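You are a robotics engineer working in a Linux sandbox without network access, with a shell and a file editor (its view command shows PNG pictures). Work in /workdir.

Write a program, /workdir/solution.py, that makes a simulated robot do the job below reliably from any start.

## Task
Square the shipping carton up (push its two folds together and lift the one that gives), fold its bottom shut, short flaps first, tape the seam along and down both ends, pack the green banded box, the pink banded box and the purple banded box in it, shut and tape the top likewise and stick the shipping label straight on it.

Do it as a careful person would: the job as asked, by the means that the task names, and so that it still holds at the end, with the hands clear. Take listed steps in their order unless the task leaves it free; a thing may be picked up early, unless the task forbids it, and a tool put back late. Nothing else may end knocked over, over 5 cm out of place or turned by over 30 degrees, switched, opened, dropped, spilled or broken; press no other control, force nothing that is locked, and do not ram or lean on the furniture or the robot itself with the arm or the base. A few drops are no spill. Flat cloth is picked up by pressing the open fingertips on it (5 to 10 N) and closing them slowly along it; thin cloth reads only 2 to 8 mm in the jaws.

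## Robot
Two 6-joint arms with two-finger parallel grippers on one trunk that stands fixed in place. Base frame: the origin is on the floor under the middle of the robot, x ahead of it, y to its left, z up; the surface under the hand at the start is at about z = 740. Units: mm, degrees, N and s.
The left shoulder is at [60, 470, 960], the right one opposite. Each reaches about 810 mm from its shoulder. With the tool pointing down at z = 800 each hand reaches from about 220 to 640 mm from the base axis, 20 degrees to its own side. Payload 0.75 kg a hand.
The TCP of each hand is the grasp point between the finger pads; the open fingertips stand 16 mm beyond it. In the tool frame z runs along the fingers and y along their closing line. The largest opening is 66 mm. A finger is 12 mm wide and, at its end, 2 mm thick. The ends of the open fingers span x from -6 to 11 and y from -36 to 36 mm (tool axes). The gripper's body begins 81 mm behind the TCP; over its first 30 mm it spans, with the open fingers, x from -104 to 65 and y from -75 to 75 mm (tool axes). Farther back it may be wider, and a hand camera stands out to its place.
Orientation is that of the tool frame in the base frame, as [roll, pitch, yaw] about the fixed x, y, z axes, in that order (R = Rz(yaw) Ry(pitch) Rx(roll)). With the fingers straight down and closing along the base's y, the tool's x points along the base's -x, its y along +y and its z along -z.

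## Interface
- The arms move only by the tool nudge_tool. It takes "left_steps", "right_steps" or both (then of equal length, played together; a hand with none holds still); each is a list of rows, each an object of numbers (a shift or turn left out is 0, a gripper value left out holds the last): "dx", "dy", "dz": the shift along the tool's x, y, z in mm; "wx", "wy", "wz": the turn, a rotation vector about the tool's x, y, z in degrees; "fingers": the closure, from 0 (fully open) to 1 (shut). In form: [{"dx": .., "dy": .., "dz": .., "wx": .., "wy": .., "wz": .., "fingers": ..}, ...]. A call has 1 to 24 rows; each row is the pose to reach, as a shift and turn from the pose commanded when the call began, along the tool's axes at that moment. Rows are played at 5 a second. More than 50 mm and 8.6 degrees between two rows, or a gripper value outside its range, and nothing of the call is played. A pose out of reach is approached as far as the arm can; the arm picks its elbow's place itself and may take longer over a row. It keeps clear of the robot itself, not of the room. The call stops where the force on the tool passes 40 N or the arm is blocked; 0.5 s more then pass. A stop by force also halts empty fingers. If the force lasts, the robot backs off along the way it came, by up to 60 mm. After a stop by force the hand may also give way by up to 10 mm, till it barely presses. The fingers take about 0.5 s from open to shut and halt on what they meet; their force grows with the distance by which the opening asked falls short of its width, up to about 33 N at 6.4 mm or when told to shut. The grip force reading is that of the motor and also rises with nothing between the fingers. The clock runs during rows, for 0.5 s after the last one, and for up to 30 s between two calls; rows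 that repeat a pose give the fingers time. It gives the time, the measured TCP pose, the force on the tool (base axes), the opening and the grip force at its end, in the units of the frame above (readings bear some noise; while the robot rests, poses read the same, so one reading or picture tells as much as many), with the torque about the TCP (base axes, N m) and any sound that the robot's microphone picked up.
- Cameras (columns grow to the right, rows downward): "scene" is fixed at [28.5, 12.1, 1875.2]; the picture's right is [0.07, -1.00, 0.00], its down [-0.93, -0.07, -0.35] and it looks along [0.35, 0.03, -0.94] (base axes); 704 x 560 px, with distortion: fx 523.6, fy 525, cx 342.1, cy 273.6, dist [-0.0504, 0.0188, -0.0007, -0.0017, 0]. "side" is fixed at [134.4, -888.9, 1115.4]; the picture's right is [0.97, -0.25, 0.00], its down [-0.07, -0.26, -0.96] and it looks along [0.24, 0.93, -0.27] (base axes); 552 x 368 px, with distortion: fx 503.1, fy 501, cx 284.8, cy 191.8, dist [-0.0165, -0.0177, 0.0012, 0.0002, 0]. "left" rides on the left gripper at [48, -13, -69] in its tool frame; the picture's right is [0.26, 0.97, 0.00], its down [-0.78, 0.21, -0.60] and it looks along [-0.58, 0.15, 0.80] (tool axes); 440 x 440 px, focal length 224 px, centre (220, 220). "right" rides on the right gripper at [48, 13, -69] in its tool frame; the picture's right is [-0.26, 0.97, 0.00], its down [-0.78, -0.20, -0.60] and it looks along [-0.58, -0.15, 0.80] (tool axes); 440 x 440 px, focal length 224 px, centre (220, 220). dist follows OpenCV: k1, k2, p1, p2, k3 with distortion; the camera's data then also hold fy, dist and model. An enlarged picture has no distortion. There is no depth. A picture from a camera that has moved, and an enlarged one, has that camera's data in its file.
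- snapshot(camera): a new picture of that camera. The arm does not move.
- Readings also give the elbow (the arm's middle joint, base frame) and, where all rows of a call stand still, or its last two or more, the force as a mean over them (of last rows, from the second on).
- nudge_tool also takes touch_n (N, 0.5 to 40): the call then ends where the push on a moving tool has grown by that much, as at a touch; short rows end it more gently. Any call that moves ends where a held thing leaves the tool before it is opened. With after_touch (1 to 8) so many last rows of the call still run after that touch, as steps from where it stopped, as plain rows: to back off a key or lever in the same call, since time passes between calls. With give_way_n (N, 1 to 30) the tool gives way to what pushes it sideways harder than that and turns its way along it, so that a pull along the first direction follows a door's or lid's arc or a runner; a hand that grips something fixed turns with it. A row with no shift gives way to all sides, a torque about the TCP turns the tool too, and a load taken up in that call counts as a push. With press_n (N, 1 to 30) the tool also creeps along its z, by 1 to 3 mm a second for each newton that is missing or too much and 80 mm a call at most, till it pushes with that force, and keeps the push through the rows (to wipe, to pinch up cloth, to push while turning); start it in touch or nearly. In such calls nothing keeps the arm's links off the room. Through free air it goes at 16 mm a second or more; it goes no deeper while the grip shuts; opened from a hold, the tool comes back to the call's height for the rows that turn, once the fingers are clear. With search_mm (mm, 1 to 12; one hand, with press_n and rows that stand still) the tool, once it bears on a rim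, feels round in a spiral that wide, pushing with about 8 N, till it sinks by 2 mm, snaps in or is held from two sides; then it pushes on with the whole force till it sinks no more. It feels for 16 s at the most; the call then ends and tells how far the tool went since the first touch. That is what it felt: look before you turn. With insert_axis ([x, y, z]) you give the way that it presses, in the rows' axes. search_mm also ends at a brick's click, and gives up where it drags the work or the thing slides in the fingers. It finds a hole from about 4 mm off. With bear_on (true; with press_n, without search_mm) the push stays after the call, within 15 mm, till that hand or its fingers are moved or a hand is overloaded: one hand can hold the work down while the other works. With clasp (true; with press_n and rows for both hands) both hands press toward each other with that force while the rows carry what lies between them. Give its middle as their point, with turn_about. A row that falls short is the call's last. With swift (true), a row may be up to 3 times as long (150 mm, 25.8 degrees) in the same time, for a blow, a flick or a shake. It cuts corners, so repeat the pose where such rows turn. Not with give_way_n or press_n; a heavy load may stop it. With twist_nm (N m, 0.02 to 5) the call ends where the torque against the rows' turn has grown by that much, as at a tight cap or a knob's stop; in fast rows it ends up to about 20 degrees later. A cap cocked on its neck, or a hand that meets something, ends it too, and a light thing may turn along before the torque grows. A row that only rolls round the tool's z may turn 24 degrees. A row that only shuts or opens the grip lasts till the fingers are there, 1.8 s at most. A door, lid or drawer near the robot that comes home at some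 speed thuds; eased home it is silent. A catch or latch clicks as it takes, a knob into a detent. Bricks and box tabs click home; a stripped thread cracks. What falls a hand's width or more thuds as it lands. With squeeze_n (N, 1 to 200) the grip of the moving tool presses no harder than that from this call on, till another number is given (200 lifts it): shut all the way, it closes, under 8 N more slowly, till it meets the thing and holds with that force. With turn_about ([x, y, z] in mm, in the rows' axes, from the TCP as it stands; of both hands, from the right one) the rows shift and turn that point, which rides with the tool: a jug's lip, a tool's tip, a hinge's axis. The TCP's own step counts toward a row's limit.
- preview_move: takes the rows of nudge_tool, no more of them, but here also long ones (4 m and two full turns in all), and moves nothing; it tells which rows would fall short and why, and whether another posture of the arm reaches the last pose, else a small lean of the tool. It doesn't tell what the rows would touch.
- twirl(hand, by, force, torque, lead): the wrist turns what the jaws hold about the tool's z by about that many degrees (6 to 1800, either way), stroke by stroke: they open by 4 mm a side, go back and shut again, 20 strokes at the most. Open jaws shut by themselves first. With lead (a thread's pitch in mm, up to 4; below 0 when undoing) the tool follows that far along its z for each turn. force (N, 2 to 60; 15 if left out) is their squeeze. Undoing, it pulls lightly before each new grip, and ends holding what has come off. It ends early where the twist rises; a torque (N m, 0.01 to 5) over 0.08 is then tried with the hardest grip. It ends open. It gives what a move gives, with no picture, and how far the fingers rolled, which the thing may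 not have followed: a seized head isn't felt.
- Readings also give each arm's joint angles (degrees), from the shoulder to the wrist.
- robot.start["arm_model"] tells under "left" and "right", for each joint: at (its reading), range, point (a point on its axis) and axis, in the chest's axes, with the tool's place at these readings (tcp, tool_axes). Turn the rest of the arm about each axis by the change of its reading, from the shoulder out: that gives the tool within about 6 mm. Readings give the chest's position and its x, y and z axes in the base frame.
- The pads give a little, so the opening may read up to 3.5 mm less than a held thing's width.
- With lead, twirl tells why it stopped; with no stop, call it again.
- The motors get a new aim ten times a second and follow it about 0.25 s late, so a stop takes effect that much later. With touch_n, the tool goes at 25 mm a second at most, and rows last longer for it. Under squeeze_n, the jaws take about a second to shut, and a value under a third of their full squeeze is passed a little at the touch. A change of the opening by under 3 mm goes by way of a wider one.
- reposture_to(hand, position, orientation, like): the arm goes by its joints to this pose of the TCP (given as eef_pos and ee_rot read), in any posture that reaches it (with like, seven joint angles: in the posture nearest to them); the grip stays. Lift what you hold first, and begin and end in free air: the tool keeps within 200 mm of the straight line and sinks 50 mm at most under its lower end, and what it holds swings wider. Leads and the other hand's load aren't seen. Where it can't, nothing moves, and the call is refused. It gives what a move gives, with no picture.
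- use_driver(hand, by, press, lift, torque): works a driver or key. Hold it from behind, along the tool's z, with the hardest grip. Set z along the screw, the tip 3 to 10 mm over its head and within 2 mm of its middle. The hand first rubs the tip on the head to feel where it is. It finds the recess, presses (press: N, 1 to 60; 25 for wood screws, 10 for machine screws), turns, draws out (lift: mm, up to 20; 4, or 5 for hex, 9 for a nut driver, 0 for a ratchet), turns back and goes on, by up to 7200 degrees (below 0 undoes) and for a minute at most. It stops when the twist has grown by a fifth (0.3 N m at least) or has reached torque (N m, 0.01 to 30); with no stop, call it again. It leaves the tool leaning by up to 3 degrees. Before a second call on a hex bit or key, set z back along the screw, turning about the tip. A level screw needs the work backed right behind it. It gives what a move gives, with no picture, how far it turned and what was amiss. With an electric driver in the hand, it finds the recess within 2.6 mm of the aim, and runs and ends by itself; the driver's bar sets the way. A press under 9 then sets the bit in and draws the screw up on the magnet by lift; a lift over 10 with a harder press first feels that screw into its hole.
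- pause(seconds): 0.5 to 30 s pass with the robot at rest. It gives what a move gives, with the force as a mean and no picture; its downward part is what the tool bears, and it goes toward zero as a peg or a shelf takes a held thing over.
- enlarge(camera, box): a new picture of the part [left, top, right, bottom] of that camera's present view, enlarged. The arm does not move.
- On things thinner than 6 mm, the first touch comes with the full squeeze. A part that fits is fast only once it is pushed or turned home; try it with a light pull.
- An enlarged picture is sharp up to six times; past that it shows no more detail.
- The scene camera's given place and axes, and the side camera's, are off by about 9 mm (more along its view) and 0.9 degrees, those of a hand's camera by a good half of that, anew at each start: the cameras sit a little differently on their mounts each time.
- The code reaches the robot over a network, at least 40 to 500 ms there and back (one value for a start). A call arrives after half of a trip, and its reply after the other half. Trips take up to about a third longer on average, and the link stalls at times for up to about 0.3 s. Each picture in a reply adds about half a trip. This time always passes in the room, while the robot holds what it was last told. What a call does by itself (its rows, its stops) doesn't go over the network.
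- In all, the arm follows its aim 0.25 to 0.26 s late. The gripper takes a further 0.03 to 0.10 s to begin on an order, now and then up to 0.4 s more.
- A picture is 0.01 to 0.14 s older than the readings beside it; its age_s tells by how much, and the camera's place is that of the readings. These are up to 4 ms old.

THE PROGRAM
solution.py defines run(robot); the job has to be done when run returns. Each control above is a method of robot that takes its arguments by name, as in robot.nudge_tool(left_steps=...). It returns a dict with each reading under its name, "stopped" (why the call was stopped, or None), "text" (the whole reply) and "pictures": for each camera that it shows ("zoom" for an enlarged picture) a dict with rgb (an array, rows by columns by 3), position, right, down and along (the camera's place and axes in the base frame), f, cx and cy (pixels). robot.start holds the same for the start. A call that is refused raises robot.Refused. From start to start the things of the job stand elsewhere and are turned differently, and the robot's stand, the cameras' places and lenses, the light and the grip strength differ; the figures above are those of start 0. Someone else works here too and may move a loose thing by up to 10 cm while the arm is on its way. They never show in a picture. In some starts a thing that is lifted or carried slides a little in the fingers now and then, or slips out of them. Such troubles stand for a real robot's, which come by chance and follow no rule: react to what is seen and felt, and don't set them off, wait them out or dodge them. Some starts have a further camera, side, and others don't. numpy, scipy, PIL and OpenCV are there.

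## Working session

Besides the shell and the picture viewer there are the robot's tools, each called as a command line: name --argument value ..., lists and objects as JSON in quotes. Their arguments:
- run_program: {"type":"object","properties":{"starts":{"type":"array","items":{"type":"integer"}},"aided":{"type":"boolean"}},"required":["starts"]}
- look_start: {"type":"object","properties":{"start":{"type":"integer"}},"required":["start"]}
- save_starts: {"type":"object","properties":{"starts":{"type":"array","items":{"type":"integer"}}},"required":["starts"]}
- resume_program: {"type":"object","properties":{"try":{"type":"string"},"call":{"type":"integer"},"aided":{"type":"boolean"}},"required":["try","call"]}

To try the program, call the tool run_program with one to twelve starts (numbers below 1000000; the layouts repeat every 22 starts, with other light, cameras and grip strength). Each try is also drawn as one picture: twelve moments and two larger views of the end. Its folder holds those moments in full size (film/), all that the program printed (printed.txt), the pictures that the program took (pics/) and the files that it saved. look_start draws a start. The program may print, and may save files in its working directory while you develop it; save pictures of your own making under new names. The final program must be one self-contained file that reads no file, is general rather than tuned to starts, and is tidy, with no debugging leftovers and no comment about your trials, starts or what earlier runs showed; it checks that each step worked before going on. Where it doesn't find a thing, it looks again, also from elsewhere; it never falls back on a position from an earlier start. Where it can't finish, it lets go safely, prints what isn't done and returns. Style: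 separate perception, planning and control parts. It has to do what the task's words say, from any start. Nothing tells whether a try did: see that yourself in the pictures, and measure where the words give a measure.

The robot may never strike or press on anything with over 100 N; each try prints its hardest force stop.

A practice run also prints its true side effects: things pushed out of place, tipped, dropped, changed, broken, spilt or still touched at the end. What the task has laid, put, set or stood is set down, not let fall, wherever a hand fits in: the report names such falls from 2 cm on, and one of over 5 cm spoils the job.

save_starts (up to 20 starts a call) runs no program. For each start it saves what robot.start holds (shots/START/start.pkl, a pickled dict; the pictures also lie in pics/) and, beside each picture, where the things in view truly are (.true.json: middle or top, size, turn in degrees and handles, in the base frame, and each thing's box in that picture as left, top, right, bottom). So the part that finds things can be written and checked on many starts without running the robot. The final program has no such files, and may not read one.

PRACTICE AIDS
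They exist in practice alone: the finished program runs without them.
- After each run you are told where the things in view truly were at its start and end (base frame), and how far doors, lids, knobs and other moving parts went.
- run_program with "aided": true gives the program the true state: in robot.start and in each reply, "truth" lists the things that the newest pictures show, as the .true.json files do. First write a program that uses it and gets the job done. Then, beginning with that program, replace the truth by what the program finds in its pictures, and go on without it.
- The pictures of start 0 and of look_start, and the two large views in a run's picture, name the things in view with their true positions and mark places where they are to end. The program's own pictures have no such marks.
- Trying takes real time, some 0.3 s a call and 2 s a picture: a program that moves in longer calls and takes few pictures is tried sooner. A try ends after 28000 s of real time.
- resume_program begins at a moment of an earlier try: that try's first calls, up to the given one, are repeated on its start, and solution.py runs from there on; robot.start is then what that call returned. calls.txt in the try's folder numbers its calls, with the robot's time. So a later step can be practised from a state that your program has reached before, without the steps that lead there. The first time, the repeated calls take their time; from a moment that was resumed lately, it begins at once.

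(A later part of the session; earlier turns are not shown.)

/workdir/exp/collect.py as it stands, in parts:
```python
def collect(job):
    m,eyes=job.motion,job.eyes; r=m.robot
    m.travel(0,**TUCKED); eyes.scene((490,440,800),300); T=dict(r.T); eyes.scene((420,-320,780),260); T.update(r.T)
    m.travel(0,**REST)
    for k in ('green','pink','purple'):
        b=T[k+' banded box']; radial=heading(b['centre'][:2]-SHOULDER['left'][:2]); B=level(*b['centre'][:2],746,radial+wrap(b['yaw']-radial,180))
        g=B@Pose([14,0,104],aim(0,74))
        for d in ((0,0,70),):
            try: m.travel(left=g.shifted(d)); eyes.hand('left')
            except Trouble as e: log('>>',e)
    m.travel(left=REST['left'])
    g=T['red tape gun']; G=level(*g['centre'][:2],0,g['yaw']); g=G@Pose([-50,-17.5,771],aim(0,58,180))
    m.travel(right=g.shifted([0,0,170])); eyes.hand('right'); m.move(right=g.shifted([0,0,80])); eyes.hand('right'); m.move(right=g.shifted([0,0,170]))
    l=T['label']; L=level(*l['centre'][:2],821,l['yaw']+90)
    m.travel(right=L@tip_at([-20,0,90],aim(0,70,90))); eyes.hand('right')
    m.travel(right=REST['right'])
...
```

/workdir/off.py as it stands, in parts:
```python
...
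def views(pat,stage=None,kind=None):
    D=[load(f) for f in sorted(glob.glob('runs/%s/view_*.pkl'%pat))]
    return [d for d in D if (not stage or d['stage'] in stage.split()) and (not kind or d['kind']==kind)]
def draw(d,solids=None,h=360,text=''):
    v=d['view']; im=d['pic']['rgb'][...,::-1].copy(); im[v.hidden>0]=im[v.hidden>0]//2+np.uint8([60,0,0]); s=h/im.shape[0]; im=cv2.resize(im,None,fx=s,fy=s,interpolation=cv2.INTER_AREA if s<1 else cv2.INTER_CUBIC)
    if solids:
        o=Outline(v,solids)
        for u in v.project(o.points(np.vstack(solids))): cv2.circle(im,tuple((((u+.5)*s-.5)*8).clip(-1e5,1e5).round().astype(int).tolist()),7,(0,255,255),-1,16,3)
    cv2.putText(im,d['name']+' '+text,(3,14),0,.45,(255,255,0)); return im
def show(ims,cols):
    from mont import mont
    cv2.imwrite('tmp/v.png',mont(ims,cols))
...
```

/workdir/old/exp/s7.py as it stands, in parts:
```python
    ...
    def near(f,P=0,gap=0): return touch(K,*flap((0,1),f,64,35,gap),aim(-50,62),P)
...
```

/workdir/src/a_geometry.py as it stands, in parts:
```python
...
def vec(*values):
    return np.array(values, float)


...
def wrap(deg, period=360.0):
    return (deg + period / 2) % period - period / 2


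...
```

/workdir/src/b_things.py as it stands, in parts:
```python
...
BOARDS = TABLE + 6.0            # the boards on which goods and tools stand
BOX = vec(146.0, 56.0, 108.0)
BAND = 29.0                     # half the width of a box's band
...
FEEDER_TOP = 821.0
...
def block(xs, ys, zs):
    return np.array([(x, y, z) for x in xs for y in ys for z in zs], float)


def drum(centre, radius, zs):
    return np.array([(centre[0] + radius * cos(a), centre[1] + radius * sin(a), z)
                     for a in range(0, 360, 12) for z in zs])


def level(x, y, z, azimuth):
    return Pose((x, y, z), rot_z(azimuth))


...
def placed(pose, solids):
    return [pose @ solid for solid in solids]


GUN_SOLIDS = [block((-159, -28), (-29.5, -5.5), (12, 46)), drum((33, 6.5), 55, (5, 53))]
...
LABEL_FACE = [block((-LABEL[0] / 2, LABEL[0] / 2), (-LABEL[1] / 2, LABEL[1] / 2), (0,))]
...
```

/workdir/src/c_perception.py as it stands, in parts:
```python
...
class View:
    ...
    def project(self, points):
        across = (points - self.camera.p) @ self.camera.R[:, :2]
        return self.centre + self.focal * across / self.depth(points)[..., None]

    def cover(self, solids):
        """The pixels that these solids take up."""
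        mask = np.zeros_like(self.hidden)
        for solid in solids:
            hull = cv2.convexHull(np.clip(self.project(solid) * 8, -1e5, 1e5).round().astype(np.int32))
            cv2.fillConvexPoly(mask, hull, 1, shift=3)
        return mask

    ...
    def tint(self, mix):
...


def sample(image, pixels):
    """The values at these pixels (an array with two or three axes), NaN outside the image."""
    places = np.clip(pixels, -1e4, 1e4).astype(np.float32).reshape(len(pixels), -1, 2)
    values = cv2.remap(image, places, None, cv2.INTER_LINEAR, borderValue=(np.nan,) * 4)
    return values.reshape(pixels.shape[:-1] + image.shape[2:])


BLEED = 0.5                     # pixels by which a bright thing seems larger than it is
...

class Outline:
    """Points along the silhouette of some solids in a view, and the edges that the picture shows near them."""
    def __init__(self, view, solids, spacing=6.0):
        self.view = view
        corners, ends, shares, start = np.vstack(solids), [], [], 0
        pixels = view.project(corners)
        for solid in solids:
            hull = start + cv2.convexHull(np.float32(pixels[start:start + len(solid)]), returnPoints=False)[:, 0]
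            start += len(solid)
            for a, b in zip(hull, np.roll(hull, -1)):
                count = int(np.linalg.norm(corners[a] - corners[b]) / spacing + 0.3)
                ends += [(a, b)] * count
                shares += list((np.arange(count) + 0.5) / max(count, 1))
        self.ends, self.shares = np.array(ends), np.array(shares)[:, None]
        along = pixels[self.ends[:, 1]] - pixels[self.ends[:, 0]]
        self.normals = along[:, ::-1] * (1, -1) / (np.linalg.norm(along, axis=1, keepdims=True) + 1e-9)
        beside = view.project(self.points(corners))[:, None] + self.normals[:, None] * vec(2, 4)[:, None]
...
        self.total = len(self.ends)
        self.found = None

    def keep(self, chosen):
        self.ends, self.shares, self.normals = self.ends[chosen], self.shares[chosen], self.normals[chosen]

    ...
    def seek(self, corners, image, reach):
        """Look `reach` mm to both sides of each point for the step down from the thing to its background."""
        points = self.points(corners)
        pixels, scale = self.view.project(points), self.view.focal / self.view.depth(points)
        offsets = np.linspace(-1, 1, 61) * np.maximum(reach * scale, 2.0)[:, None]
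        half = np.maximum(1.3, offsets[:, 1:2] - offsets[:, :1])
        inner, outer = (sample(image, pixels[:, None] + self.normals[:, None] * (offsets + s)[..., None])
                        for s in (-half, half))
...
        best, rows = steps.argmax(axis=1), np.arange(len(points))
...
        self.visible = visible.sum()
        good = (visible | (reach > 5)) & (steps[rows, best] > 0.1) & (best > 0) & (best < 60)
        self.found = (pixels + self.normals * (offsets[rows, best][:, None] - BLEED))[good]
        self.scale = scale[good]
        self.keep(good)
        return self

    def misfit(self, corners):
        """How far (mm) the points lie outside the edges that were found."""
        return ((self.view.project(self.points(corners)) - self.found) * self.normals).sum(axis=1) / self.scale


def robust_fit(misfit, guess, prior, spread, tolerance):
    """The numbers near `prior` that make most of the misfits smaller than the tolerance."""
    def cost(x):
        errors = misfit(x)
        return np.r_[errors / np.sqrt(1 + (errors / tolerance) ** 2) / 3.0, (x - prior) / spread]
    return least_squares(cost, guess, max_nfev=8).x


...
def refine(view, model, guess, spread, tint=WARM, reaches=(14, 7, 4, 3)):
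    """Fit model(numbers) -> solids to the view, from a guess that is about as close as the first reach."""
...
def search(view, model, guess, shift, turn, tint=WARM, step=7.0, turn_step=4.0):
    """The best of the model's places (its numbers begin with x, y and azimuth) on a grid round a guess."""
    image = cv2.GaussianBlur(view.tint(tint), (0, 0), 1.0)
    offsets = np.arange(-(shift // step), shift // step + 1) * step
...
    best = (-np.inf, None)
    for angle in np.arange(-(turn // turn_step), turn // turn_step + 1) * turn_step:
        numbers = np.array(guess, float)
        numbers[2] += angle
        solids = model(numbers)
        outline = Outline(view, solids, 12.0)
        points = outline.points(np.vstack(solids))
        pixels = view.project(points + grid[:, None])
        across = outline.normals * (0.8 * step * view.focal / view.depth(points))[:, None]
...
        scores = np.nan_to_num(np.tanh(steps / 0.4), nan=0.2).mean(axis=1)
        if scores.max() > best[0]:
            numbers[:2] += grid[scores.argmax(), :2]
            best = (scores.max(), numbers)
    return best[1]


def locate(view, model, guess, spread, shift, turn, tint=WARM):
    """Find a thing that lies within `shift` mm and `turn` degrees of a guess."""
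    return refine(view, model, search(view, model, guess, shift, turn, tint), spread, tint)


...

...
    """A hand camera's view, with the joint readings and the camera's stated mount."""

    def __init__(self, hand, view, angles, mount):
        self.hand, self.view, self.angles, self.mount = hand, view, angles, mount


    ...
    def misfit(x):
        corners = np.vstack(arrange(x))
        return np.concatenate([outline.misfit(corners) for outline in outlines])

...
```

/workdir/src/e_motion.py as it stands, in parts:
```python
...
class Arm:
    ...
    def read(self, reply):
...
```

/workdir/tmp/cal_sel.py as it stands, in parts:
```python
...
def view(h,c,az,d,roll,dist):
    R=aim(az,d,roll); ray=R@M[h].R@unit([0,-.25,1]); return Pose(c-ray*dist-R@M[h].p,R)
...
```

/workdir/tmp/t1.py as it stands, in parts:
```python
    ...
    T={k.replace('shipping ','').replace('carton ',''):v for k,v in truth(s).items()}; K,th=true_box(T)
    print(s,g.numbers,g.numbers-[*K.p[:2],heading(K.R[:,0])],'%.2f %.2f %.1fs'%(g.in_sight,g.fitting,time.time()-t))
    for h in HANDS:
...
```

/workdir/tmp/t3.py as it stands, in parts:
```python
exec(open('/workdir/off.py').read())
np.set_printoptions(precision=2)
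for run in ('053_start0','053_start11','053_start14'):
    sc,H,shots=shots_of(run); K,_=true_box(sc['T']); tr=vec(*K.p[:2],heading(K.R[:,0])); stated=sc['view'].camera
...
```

View /workdir/tmp/v.png

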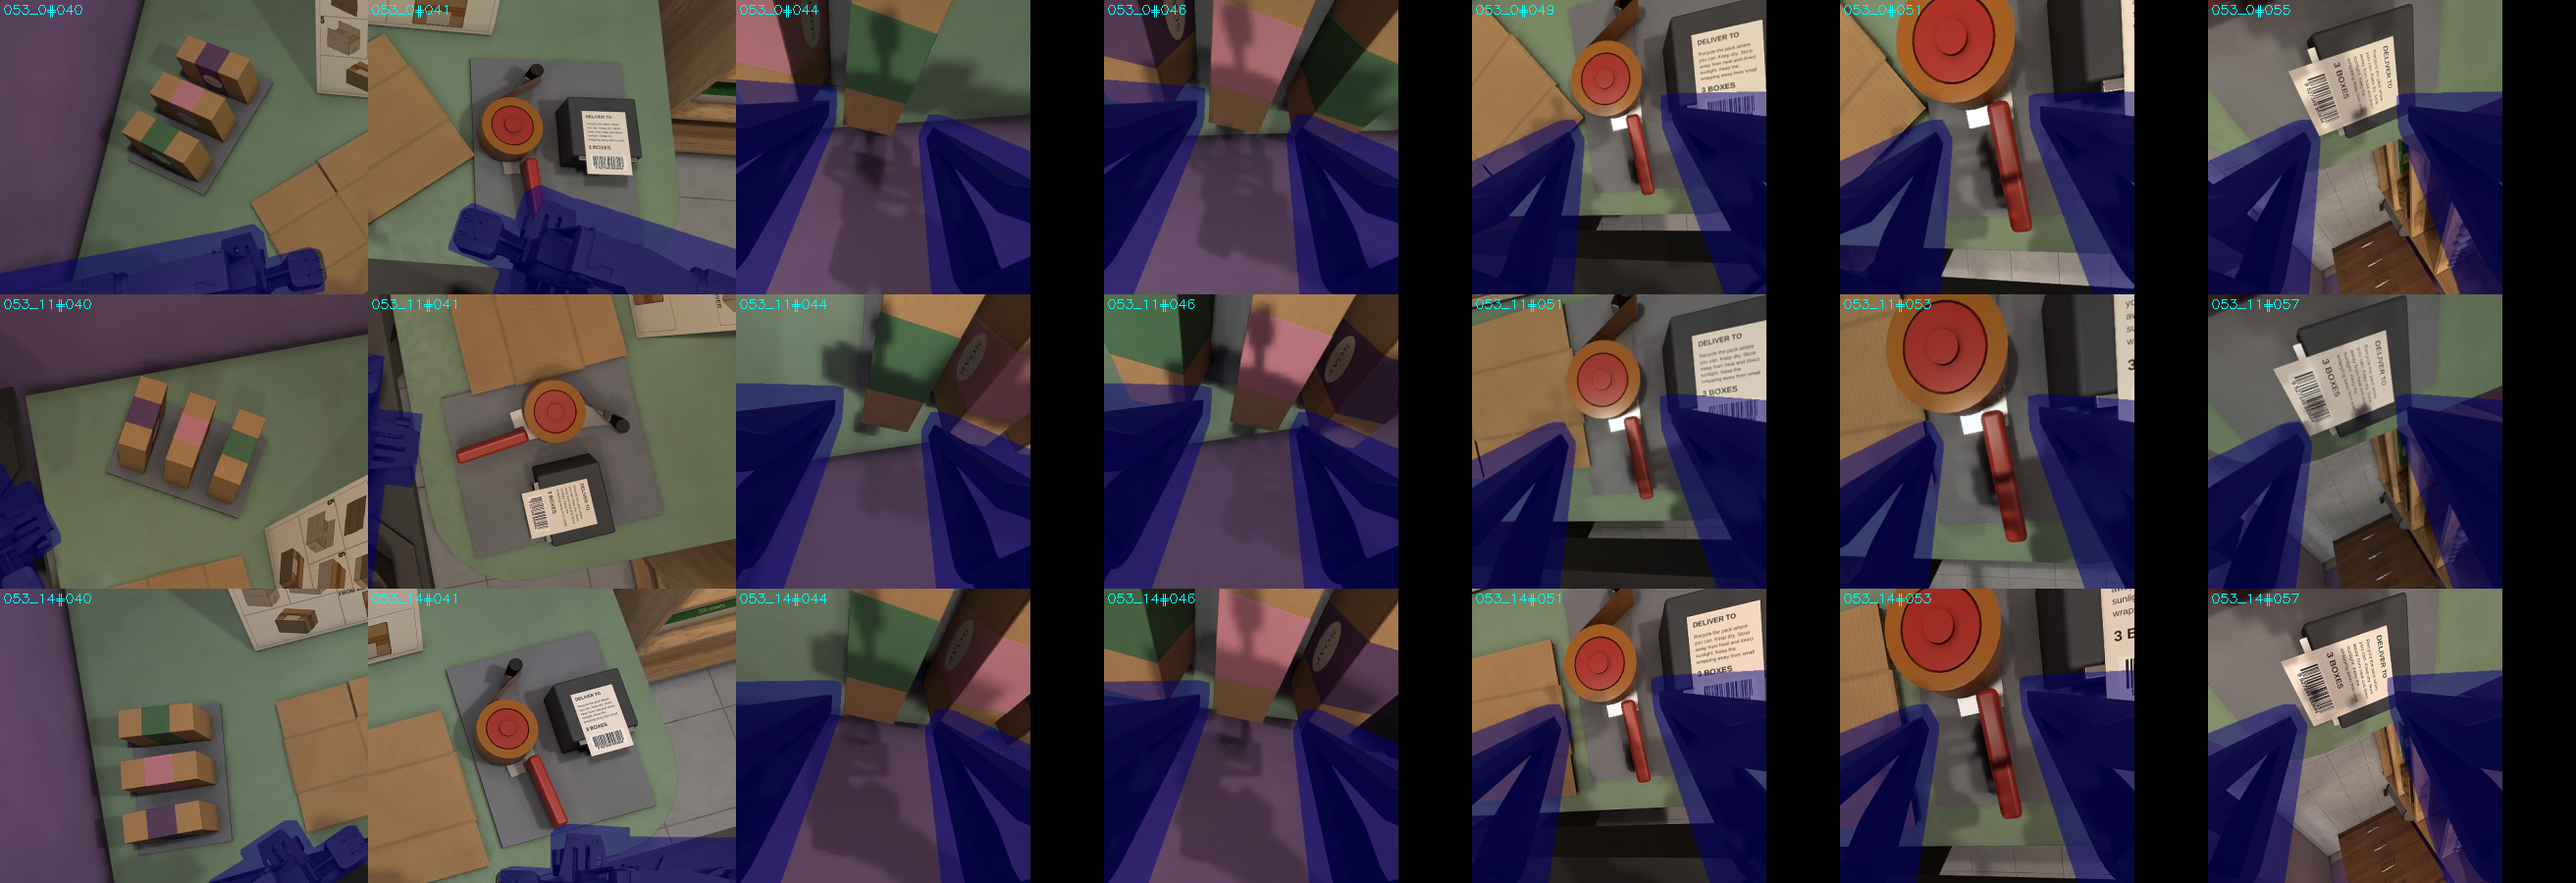

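```bash
cd /workdir && python3 - <<'E'
s=open('src/b_things.py').read()
s=s.replace("BOX_TOP = [block((-BOX[0] / 2, BOX[0] / 2), (-BOX[1] / 2, BOX[1] / 2), (BOX[2],))]","BOX_ENDS = [block((s * BAND, s * BOX[0] / 2), (-BOX[1] / 2, BOX[1] / 2), (0, BOX[2])) for s in (1, -1)]")
open('src/b_things.py','w').write(s)
s=open('src/c_perception.py').read()
s=s.replace('''class HandShot:''','''def standing_on(height, solids):
    """The model of a rigid thing that stands level; its numbers are x, y and azimuth."""
    return lambda numbers: placed(level(numbers[0], numbers[1], height, numbers[2]), solids)


gun_model, box_model = standing_on(BOARDS, GUN_SOLIDS), standing_on(BOARDS, BOX_ENDS)
label_model = standing_on(FEEDER_TOP, LABEL_FACE)
# How a band's logarithms of red, green and blue differ from those of the brown beside it
BAND_TONES = {"green": vec(-0.8, -0.15, -0.12), "pink": vec(0.05, -0.08, 0.48), "purple": vec(-0.7, -0.78, 0.1)}


def spot_box(view, colour, near, shift, top=BOARDS + BOX[2]):
    """The place within `shift` of a point that looks most like the top of the box with this band, and how unlike."""
    offsets = np.arange(-shift, shift + 1, 5.0)
    grid = block(offsets, offsets, (0,))
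    spots = np.vstack([block((-67, -35, 35, 67), (-22, 22), (0,)), block((-23, 0, 23), (-22, 22), (0,))])
    logs = np.where(view.hidden[..., None], np.nan, view.logs).astype(np.float32)
    best = (np.inf, None)
    for angle in range(0, 180, 6):
        seen = sample(logs, view.project(level(*near[:2], top, angle) @ spots + grid[:, None]))
        brown = seen[:, :8].mean(axis=1, keepdims=True)
        errors = seen - brown - np.outer(np.arange(len(spots)) >= 8, BAND_TONES[colour])
        errors -= 0.6 * errors.mean(axis=2, keepdims=True)
        costs = np.linalg.norm(errors, axis=2).mean(axis=1) + np.maximum(0.4 - brown[:, 0] @ WARM, 0)
        costs = np.nan_to_num(costs, nan=np.inf)
        if costs.min() < best[0]:
            best = (costs.min(), vec(*(near[:2] + grid[costs.argmin(), :2]), angle))
    return best[::-1]


class HandShot:''')
open('src/c_perception.py','w').write(s)
E
cat > tmp/t2.py <<'E'
exec(open('/workdir/off.py').read())
ims=[]; np.set_printoptions(precision=2)
def rep(tag,g,t,per=360): print('  ',tag,(g.numbers[:2]-t[:2]).round(1),'%.1f'%wrap(g.numbers[2]-t[2],per),'%.2f %.2f'%(g.in_sight,g.fitting))
for run in ('053_start0','053_start11','053_start14'):
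    D=views(run,'collect'); T={}
    for d in D: T.update(d['T'])
    print(run); S=[]
    for k,c in enumerate(BAND_TONES):
        b=T[c+' banded box']; t=vec(*b['centre'][:2],b['yaw']); v=D[0]['view']; t0=time.time()
        n,cost=spot_box(v,c,vec(490,440),220); g=refine(v,box_model,n,(10,10,5),reaches=(7,4,3)); S+=box_model(g.numbers); rep(c+' %.2f %.1fs'%(cost,time.time()-t0),g,t,180)
        L=sample(v.logs,v.project(level(*g.numbers[:2],854,g.numbers[2])@block((-50,0,50),(-10,10),(0,)))); print('      tone',L[2:4].mean(0)-L[[0,1,4,5]].mean(0),'warm %.2f'%(L[0]@WARM))
        if 2+k<len(D)-3:
            g=locate(D[2+k]['view'],box_model,g.numbers,(10,10,3),21,4); rep('  hand',g,t,180)
            if k==1: im2=draw(D[3],box_model(g.numbers))
    ims+=[draw(D[0],S),im2]
    b=T['red tape gun']; t=vec(*b['centre'][:2],b['yaw']); g=locate(D[1]['view'],gun_model,(440,-270,8),(20,20,5),140,32); rep('gun',g,t); S=gun_model(g.numbers)
    for d in D[-3:-1]: g=locate(d['view'],gun_model,g.numbers,(10,10,3),21,4); rep('  hand',g,t)
    im2=draw(d,gun_model(g.numbers))
    b=T['label']; t=vec(*b['centre'][:2],b['yaw']+90); g=locate(D[1]['view'],label_model,(440,-410,0),(20,20,5),140,32,BLUE); rep('label',g,t); S+=label_model(g.numbers)
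    g=locate(D[-1]['view'],label_model,g.numbers,(10,10,3),21,4,BLUE); rep('  hand',g,t)
    ims+=[draw(D[1],S),im2,draw(D[-1],label_model(g.numbers))]
show(ims,5)
E
python3 tmp/t2.py
```

```text
053_start0
   green 0.03 1.2s [10.3 -2.1] -0.4 1.00 0.82
      tone [-0.78 -0.17 -0.15] warm 0.49
     hand [ 7.1 -0.6] -0.3 0.80 0.46
   pink 0.07 1.1s [11.1 -3.2] -1.4 1.00 0.68
      tone [ 0.1  -0.05  0.37] warm 0.48
     hand [ 7.1 -0.2] -0.8 0.78 0.35
   purple 0.08 1.2s [11.  -3.7] -1.3 1.00 0.78
      tone [-0.57 -0.6   0.08] warm 0.48
   gun [ 8.3 -0.4] -1.6 0.73 0.59
     hand [10.   1.7] 0.2 1.00 0.67
     hand [11.8  2.1] 0.2 0.85 0.74
   label [ 3.3 -3.2] -0.4 1.00 1.00
     hand [8.1 1.7] -0.3 0.95 0.97
053_start11
   green 0.04 1.2s [-2.7  5.2] 0.4 1.00 0.71
      tone [-0.77 -0.18 -0.14] warm 0.55
     hand [-11.2  10.1] -2.6 0.66 0.39
   pink 0.06 1.2s [-3.7  4.3] 1.0 1.00 0.84
      tone [ 0.1  -0.06  0.37] warm 0.56
     hand [-10.4   5.2] -1.1 0.81 0.48
   purple 0.09 1.3s [-4.3  5. ] 1.2 1.00 0.85
      tone [-0.56 -0.59  0.09] warm 0.56
     hand [-10.3   5.6] -0.3 0.81 0.54
   gun [3.  4.2] -0.3 1.00 0.57
     hand [1.4 4.9] 0.1 1.00 0.67
     hand [2.9 4.7] -0.0 0.89 0.74
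   label [-1.1  0.9] -0.0 1.00 1.00
     hand [1.3 2.4] 0.1 1.00 0.98
053_start14
   green 0.04 1.1s [4.9 1.7] -0.8 1.00 0.69
      tone [-0.78 -0.18 -0.15] warm 0.46
     hand [6.2 3.9] 0.3 0.79 0.46
   pink 0.06 1.0s [4.4 0.3] -0.8 1.00 0.59
      tone [ 0.1  -0.05  0.37] warm 0.47
     hand [7.7 2. ] 2.8 0.78 0.32
   purple 0.09 1.1s [4.  0.5] -0.6 1.00 0.76
      tone [-0.56 -0.58  0.1 ] warm 0.47
     hand [6.9 2.9] 2.1 0.78 0.44
   gun [13.4  1.8] -0.1 0.95 0.68
     hand [11.7  3.7] 1.0 1.00 0.63
     hand [11.4  4.4] 0.8 0.85 0.68
   label [ 8.7 -3.3] 0.0 1.00 1.00
     hand [ 6.1 -1.7] 0.3 0.90 0.96
```

View /workdir/tmp/v.png

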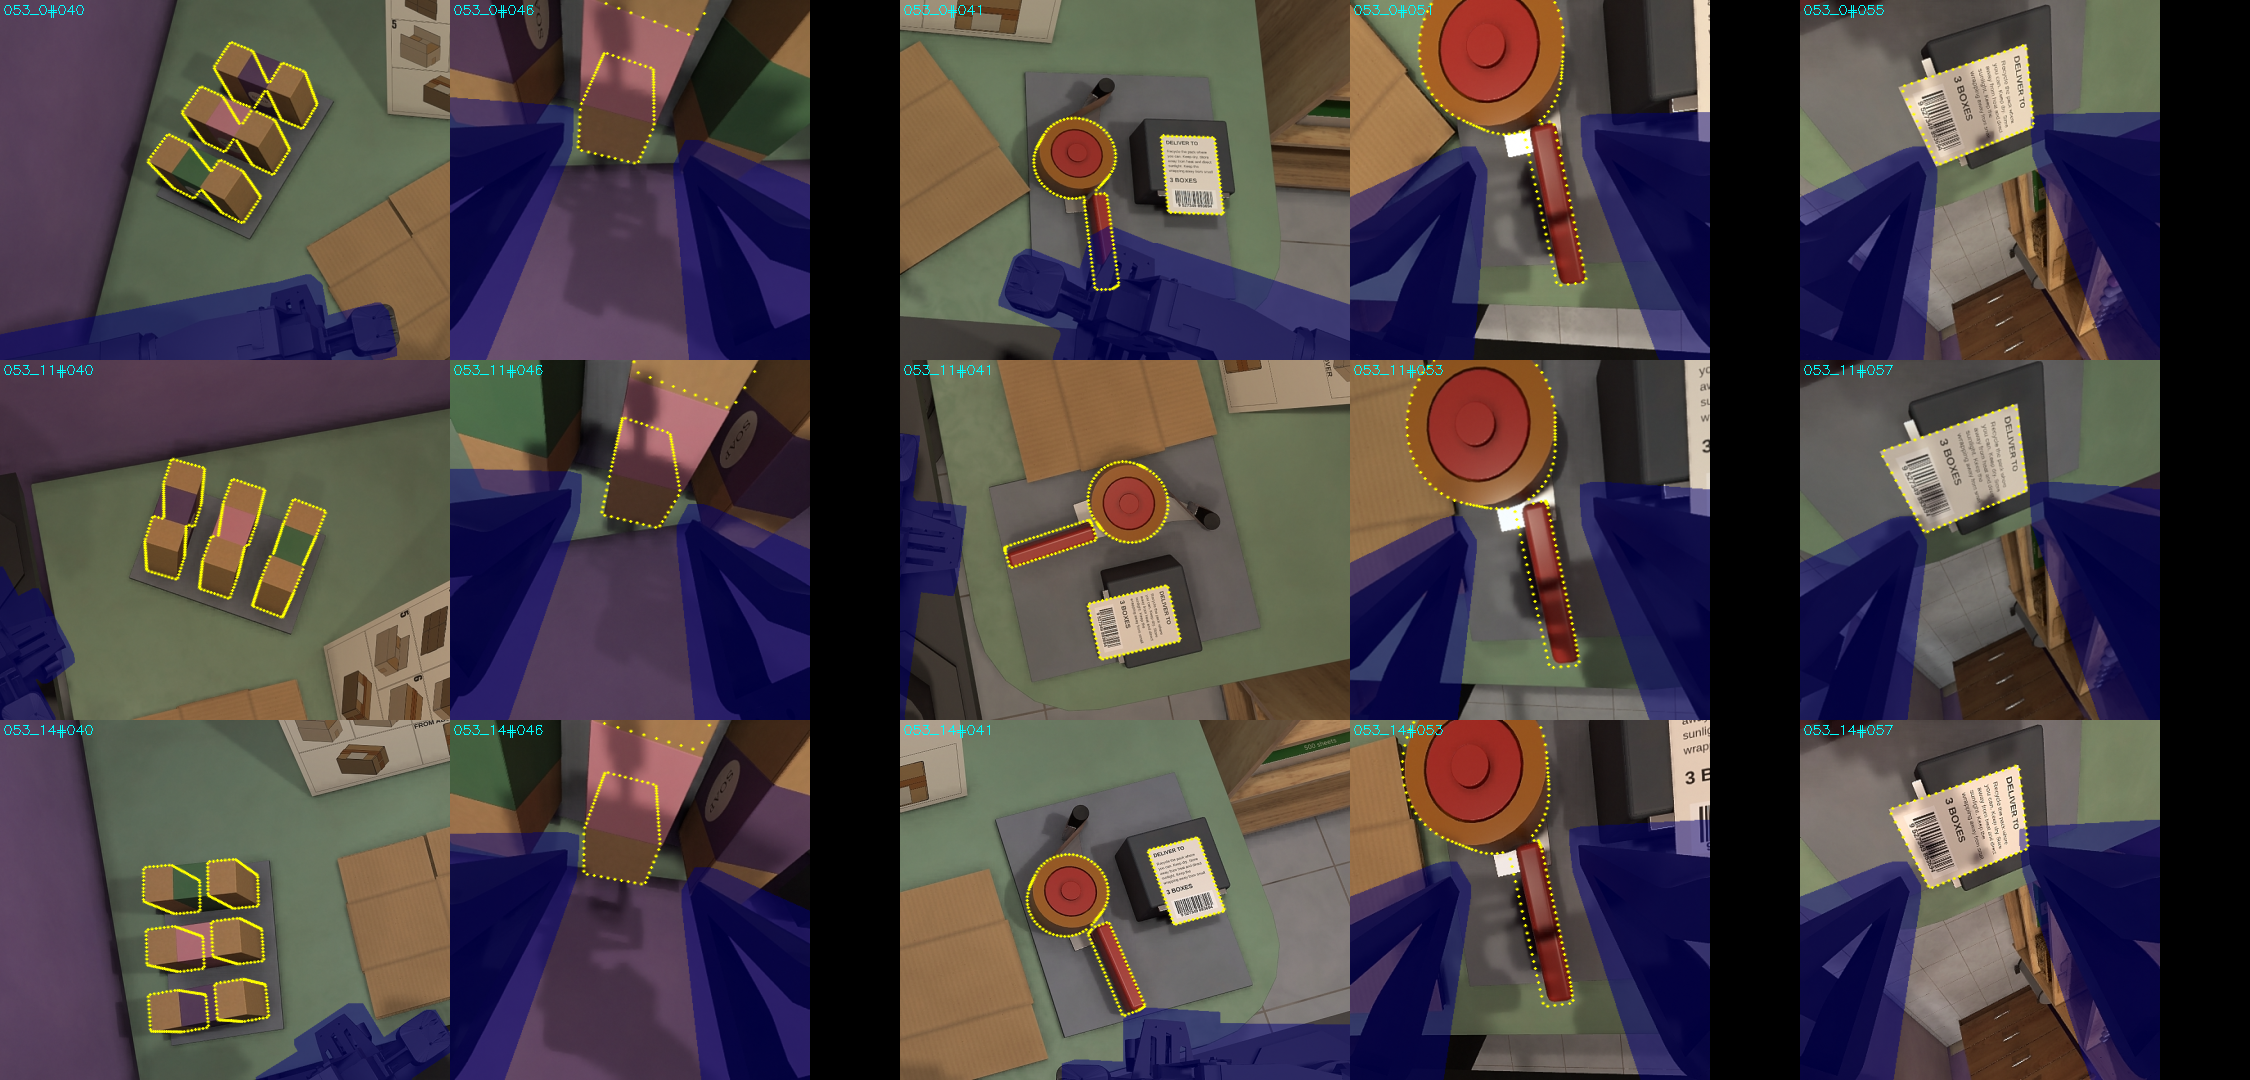

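```bash
cd /workdir && python3 - <<'E'
s=open('src/b_things.py').read()
s=s.replace("BOX_ENDS = [block((s * BAND, s * BOX[0] / 2), (-BOX[1] / 2, BOX[1] / 2), (0, BOX[2])) for s in (1, -1)]","BOX_TOP = [block((-half, half), (-BOX[1] / 2, BOX[1] / 2), (BOX[2],)) for half in (BOX[0] / 2, BAND)]")
open('src/b_things.py','w').write(s)
s=open('src/c_perception.py').read()
s=s.replace("BOX_ENDS","BOX_TOP")
s=s.replace('''        """The picture as one number a pixel, a mix of the logarithms of red, green and blue; NaN where hidden."""
        return np.where(self.hidden, np.nan, self.logs @ np.float32(mix)).astype(np.float32)''','''        """The picture as a mix of the logarithms of red, green and blue, or as all three; NaN where hidden."""
        return np.where(self.hidden[..., None], np.float32(np.nan), self.logs) @ np.float32(mix)''')
s=s.replace("WARM, RED, BLUE = (1, -0.5, -0.5), (1, 0, 0), (0, 0, 1)     # tints in which a thing stands out from what is round it","WARM, BLUE = (1, -0.5, -0.5), (0, 0, 1)      # tints in which a thing stands out from what is round it\nANY_COLOUR = np.eye(3)")
s=s.replace('''def sample(''','''def contrast(inner, outer, colours):
    """The step down from a thing to its background in one tint, or the size of the step in all colours."""
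    return np.linalg.norm(inner - outer, axis=-1) if colours else inner - outer


def sample(''')
s=s.replace("steps = np.nan_to_num(inner - outer) * np.linspace(1, 0.75, 31)[abs(np.arange(-30, 31))] ** (reach > 5)","steps = contrast(inner, outer, image.ndim == 3)\n        visible = np.isfinite(steps[:, 30])\n        steps = np.nan_to_num(steps) * (1 - 0.25 * (reach > 5) * abs(np.linspace(-1, 1, 61)))")
s=s.replace("        visible = np.isfinite(inner + outer)[:, 30]\n","")
s=s.replace("(offsets[rows, best][:, None] - BLEED)","(offsets[rows, best][:, None] - BLEED * (image.ndim == 2))")
s=s.replace("steps = sample(image, pixels - across) - sample(image, pixels + across)","steps = contrast(sample(image, pixels - across), sample(image, pixels + across), image.ndim == 3)")
s=s.replace("        self.keep(~(sample(np.float32(view.cover(solids)), beside) > 0.1).any(axis=1))","        if np.ptp(corners[:, 2]) > 0.1:                     # a flat pattern shows its inner edges too\n            self.keep(~(sample(np.float32(view.cover(solids)), beside) > 0.1).any(axis=1))")
s=s.replace("logs = np.where(view.hidden[..., None], np.nan, view.logs).astype(np.float32)","logs = view.tint(ANY_COLOUR)")
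s=s.replace('vec(-0.8, -0.15, -0.12), "pink": vec(0.05, -0.08, 0.48), "purple": vec(-0.7, -0.78, 0.1)','vec(-0.78, -0.18, -0.15), "pink": vec(0.1, -0.05, 0.37), "purple": vec(-0.56, -0.59, 0.09)')
open('src/c_perception.py','w').write(s)
E
sed -i 's/(10,10,5),reaches=(7,4,3))/(10,10,5),ANY_COLOUR,(6,4,3))/; s/box_model,g.numbers,(10,10,3),21,4)/box_model,g.numbers,(10,10,3),21,4,ANY_COLOUR)/; /tone/d' tmp/t2.py; python3 tmp/t2.py | grep -v -A2 XXX | grep -E 'start|green|pink|purple|^     hand' | head -12
cat > tmp/t4.py <<'E'
exec(open('/workdir/off.py').read())
D=[]
for run in ('053_start0','053_start11','053_start14'):
    V=views(run,'collect'); n=(440,-270,8)
    for k,d in enumerate([V[1]]+V[-3:-1]): n=locate(d['view'],gun_model,n,(20,20,5),140 if k==0 else 21,32 if k==0 else 4).numbers; D.append((d,n))
def shape(p):
    x0,x1,y,w,z0,z1,r,a,b,rx,ry,band=p; c=4
    return [np.vstack([block((x0+c,x1-c),(y-w,y+w),(z0+c,z1-c)),block((x0+c,x1-c),(y-w+c,y+w-c),(z0,z1)),block((x0,x1),(y-w+c,y+w-c),(z0+c,z1-c))]),drum((33,6.5),r,(a,b))],[drum((rx,ry),13,(5,53))]
p0=vec(-159,-28,-17.5,12,12,46,55,5,53,138,-52,0); x=np.concatenate([p0]+[n for d,n in D]); x0=x.copy()
def sol(x,k,j): return standing_on(746,shape(x[:12])[j])(x[12+3*k:15+3*k])
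for reach in (8,5,4,3):
    O=[(k,j,Outline(d['view'],sol(x,k,j),(6,2.5)[j]).seek(np.vstack(sol(x,k,j)),d['view'].tint((WARM,(-1,0,0))[j]),reach)) for k,(d,n) in enumerate(D) for j in (0,1) if j==0 or k%3==0]
    x=robust_fit(lambda x:np.concatenate([o.misfit(np.vstack(sol(x,k,j))) for k,j,o in O]),x,x0,np.r_[[8,8,8,4,3,3,4,2,2,10,10,1],[20]*27],reach/3)
print(x[:12],(x-x0)[12:].reshape(-1,3).mean(0))
show([draw(d,sol(x,k,0)+sol(x,k,1),420) for k,(d,n) in enumerate(D) if k in(0,2,3,6)],4)
E
python3 tmp/t4.py
```

```text
053_start0
   green 0.02 1.3s [ 9.5 -4. ] -0.4 1.00 0.91
     hand [ 7.2 -0.7] 0.1 0.79 0.99
   pink 0.02 1.3s [ 9.7 -4.7] -0.4 1.00 0.89
     hand [ 7.5 -0.4] -0.4 0.78 0.99
   purple 0.01 1.3s [ 9.6 -5.4] -0.4 1.00 0.91
     hand [10.   1.7] 0.2 1.00 0.67
     hand [11.8  2.1] 0.2 0.85 0.74
     hand [8.1 1.7] -0.3 0.95 0.97
053_start11
   green 0.02 1.3s [-3.6  3.3] 0.6 1.00 0.91
     hand [-8.7  8.9] -0.1 0.81 0.87
[-156.3  -26.5  -20.5    9.9   12.    46.1   53.7    5.9   54.8  136.8  -54.1   -0. ] [-1.3  0.1 -0.2]
```

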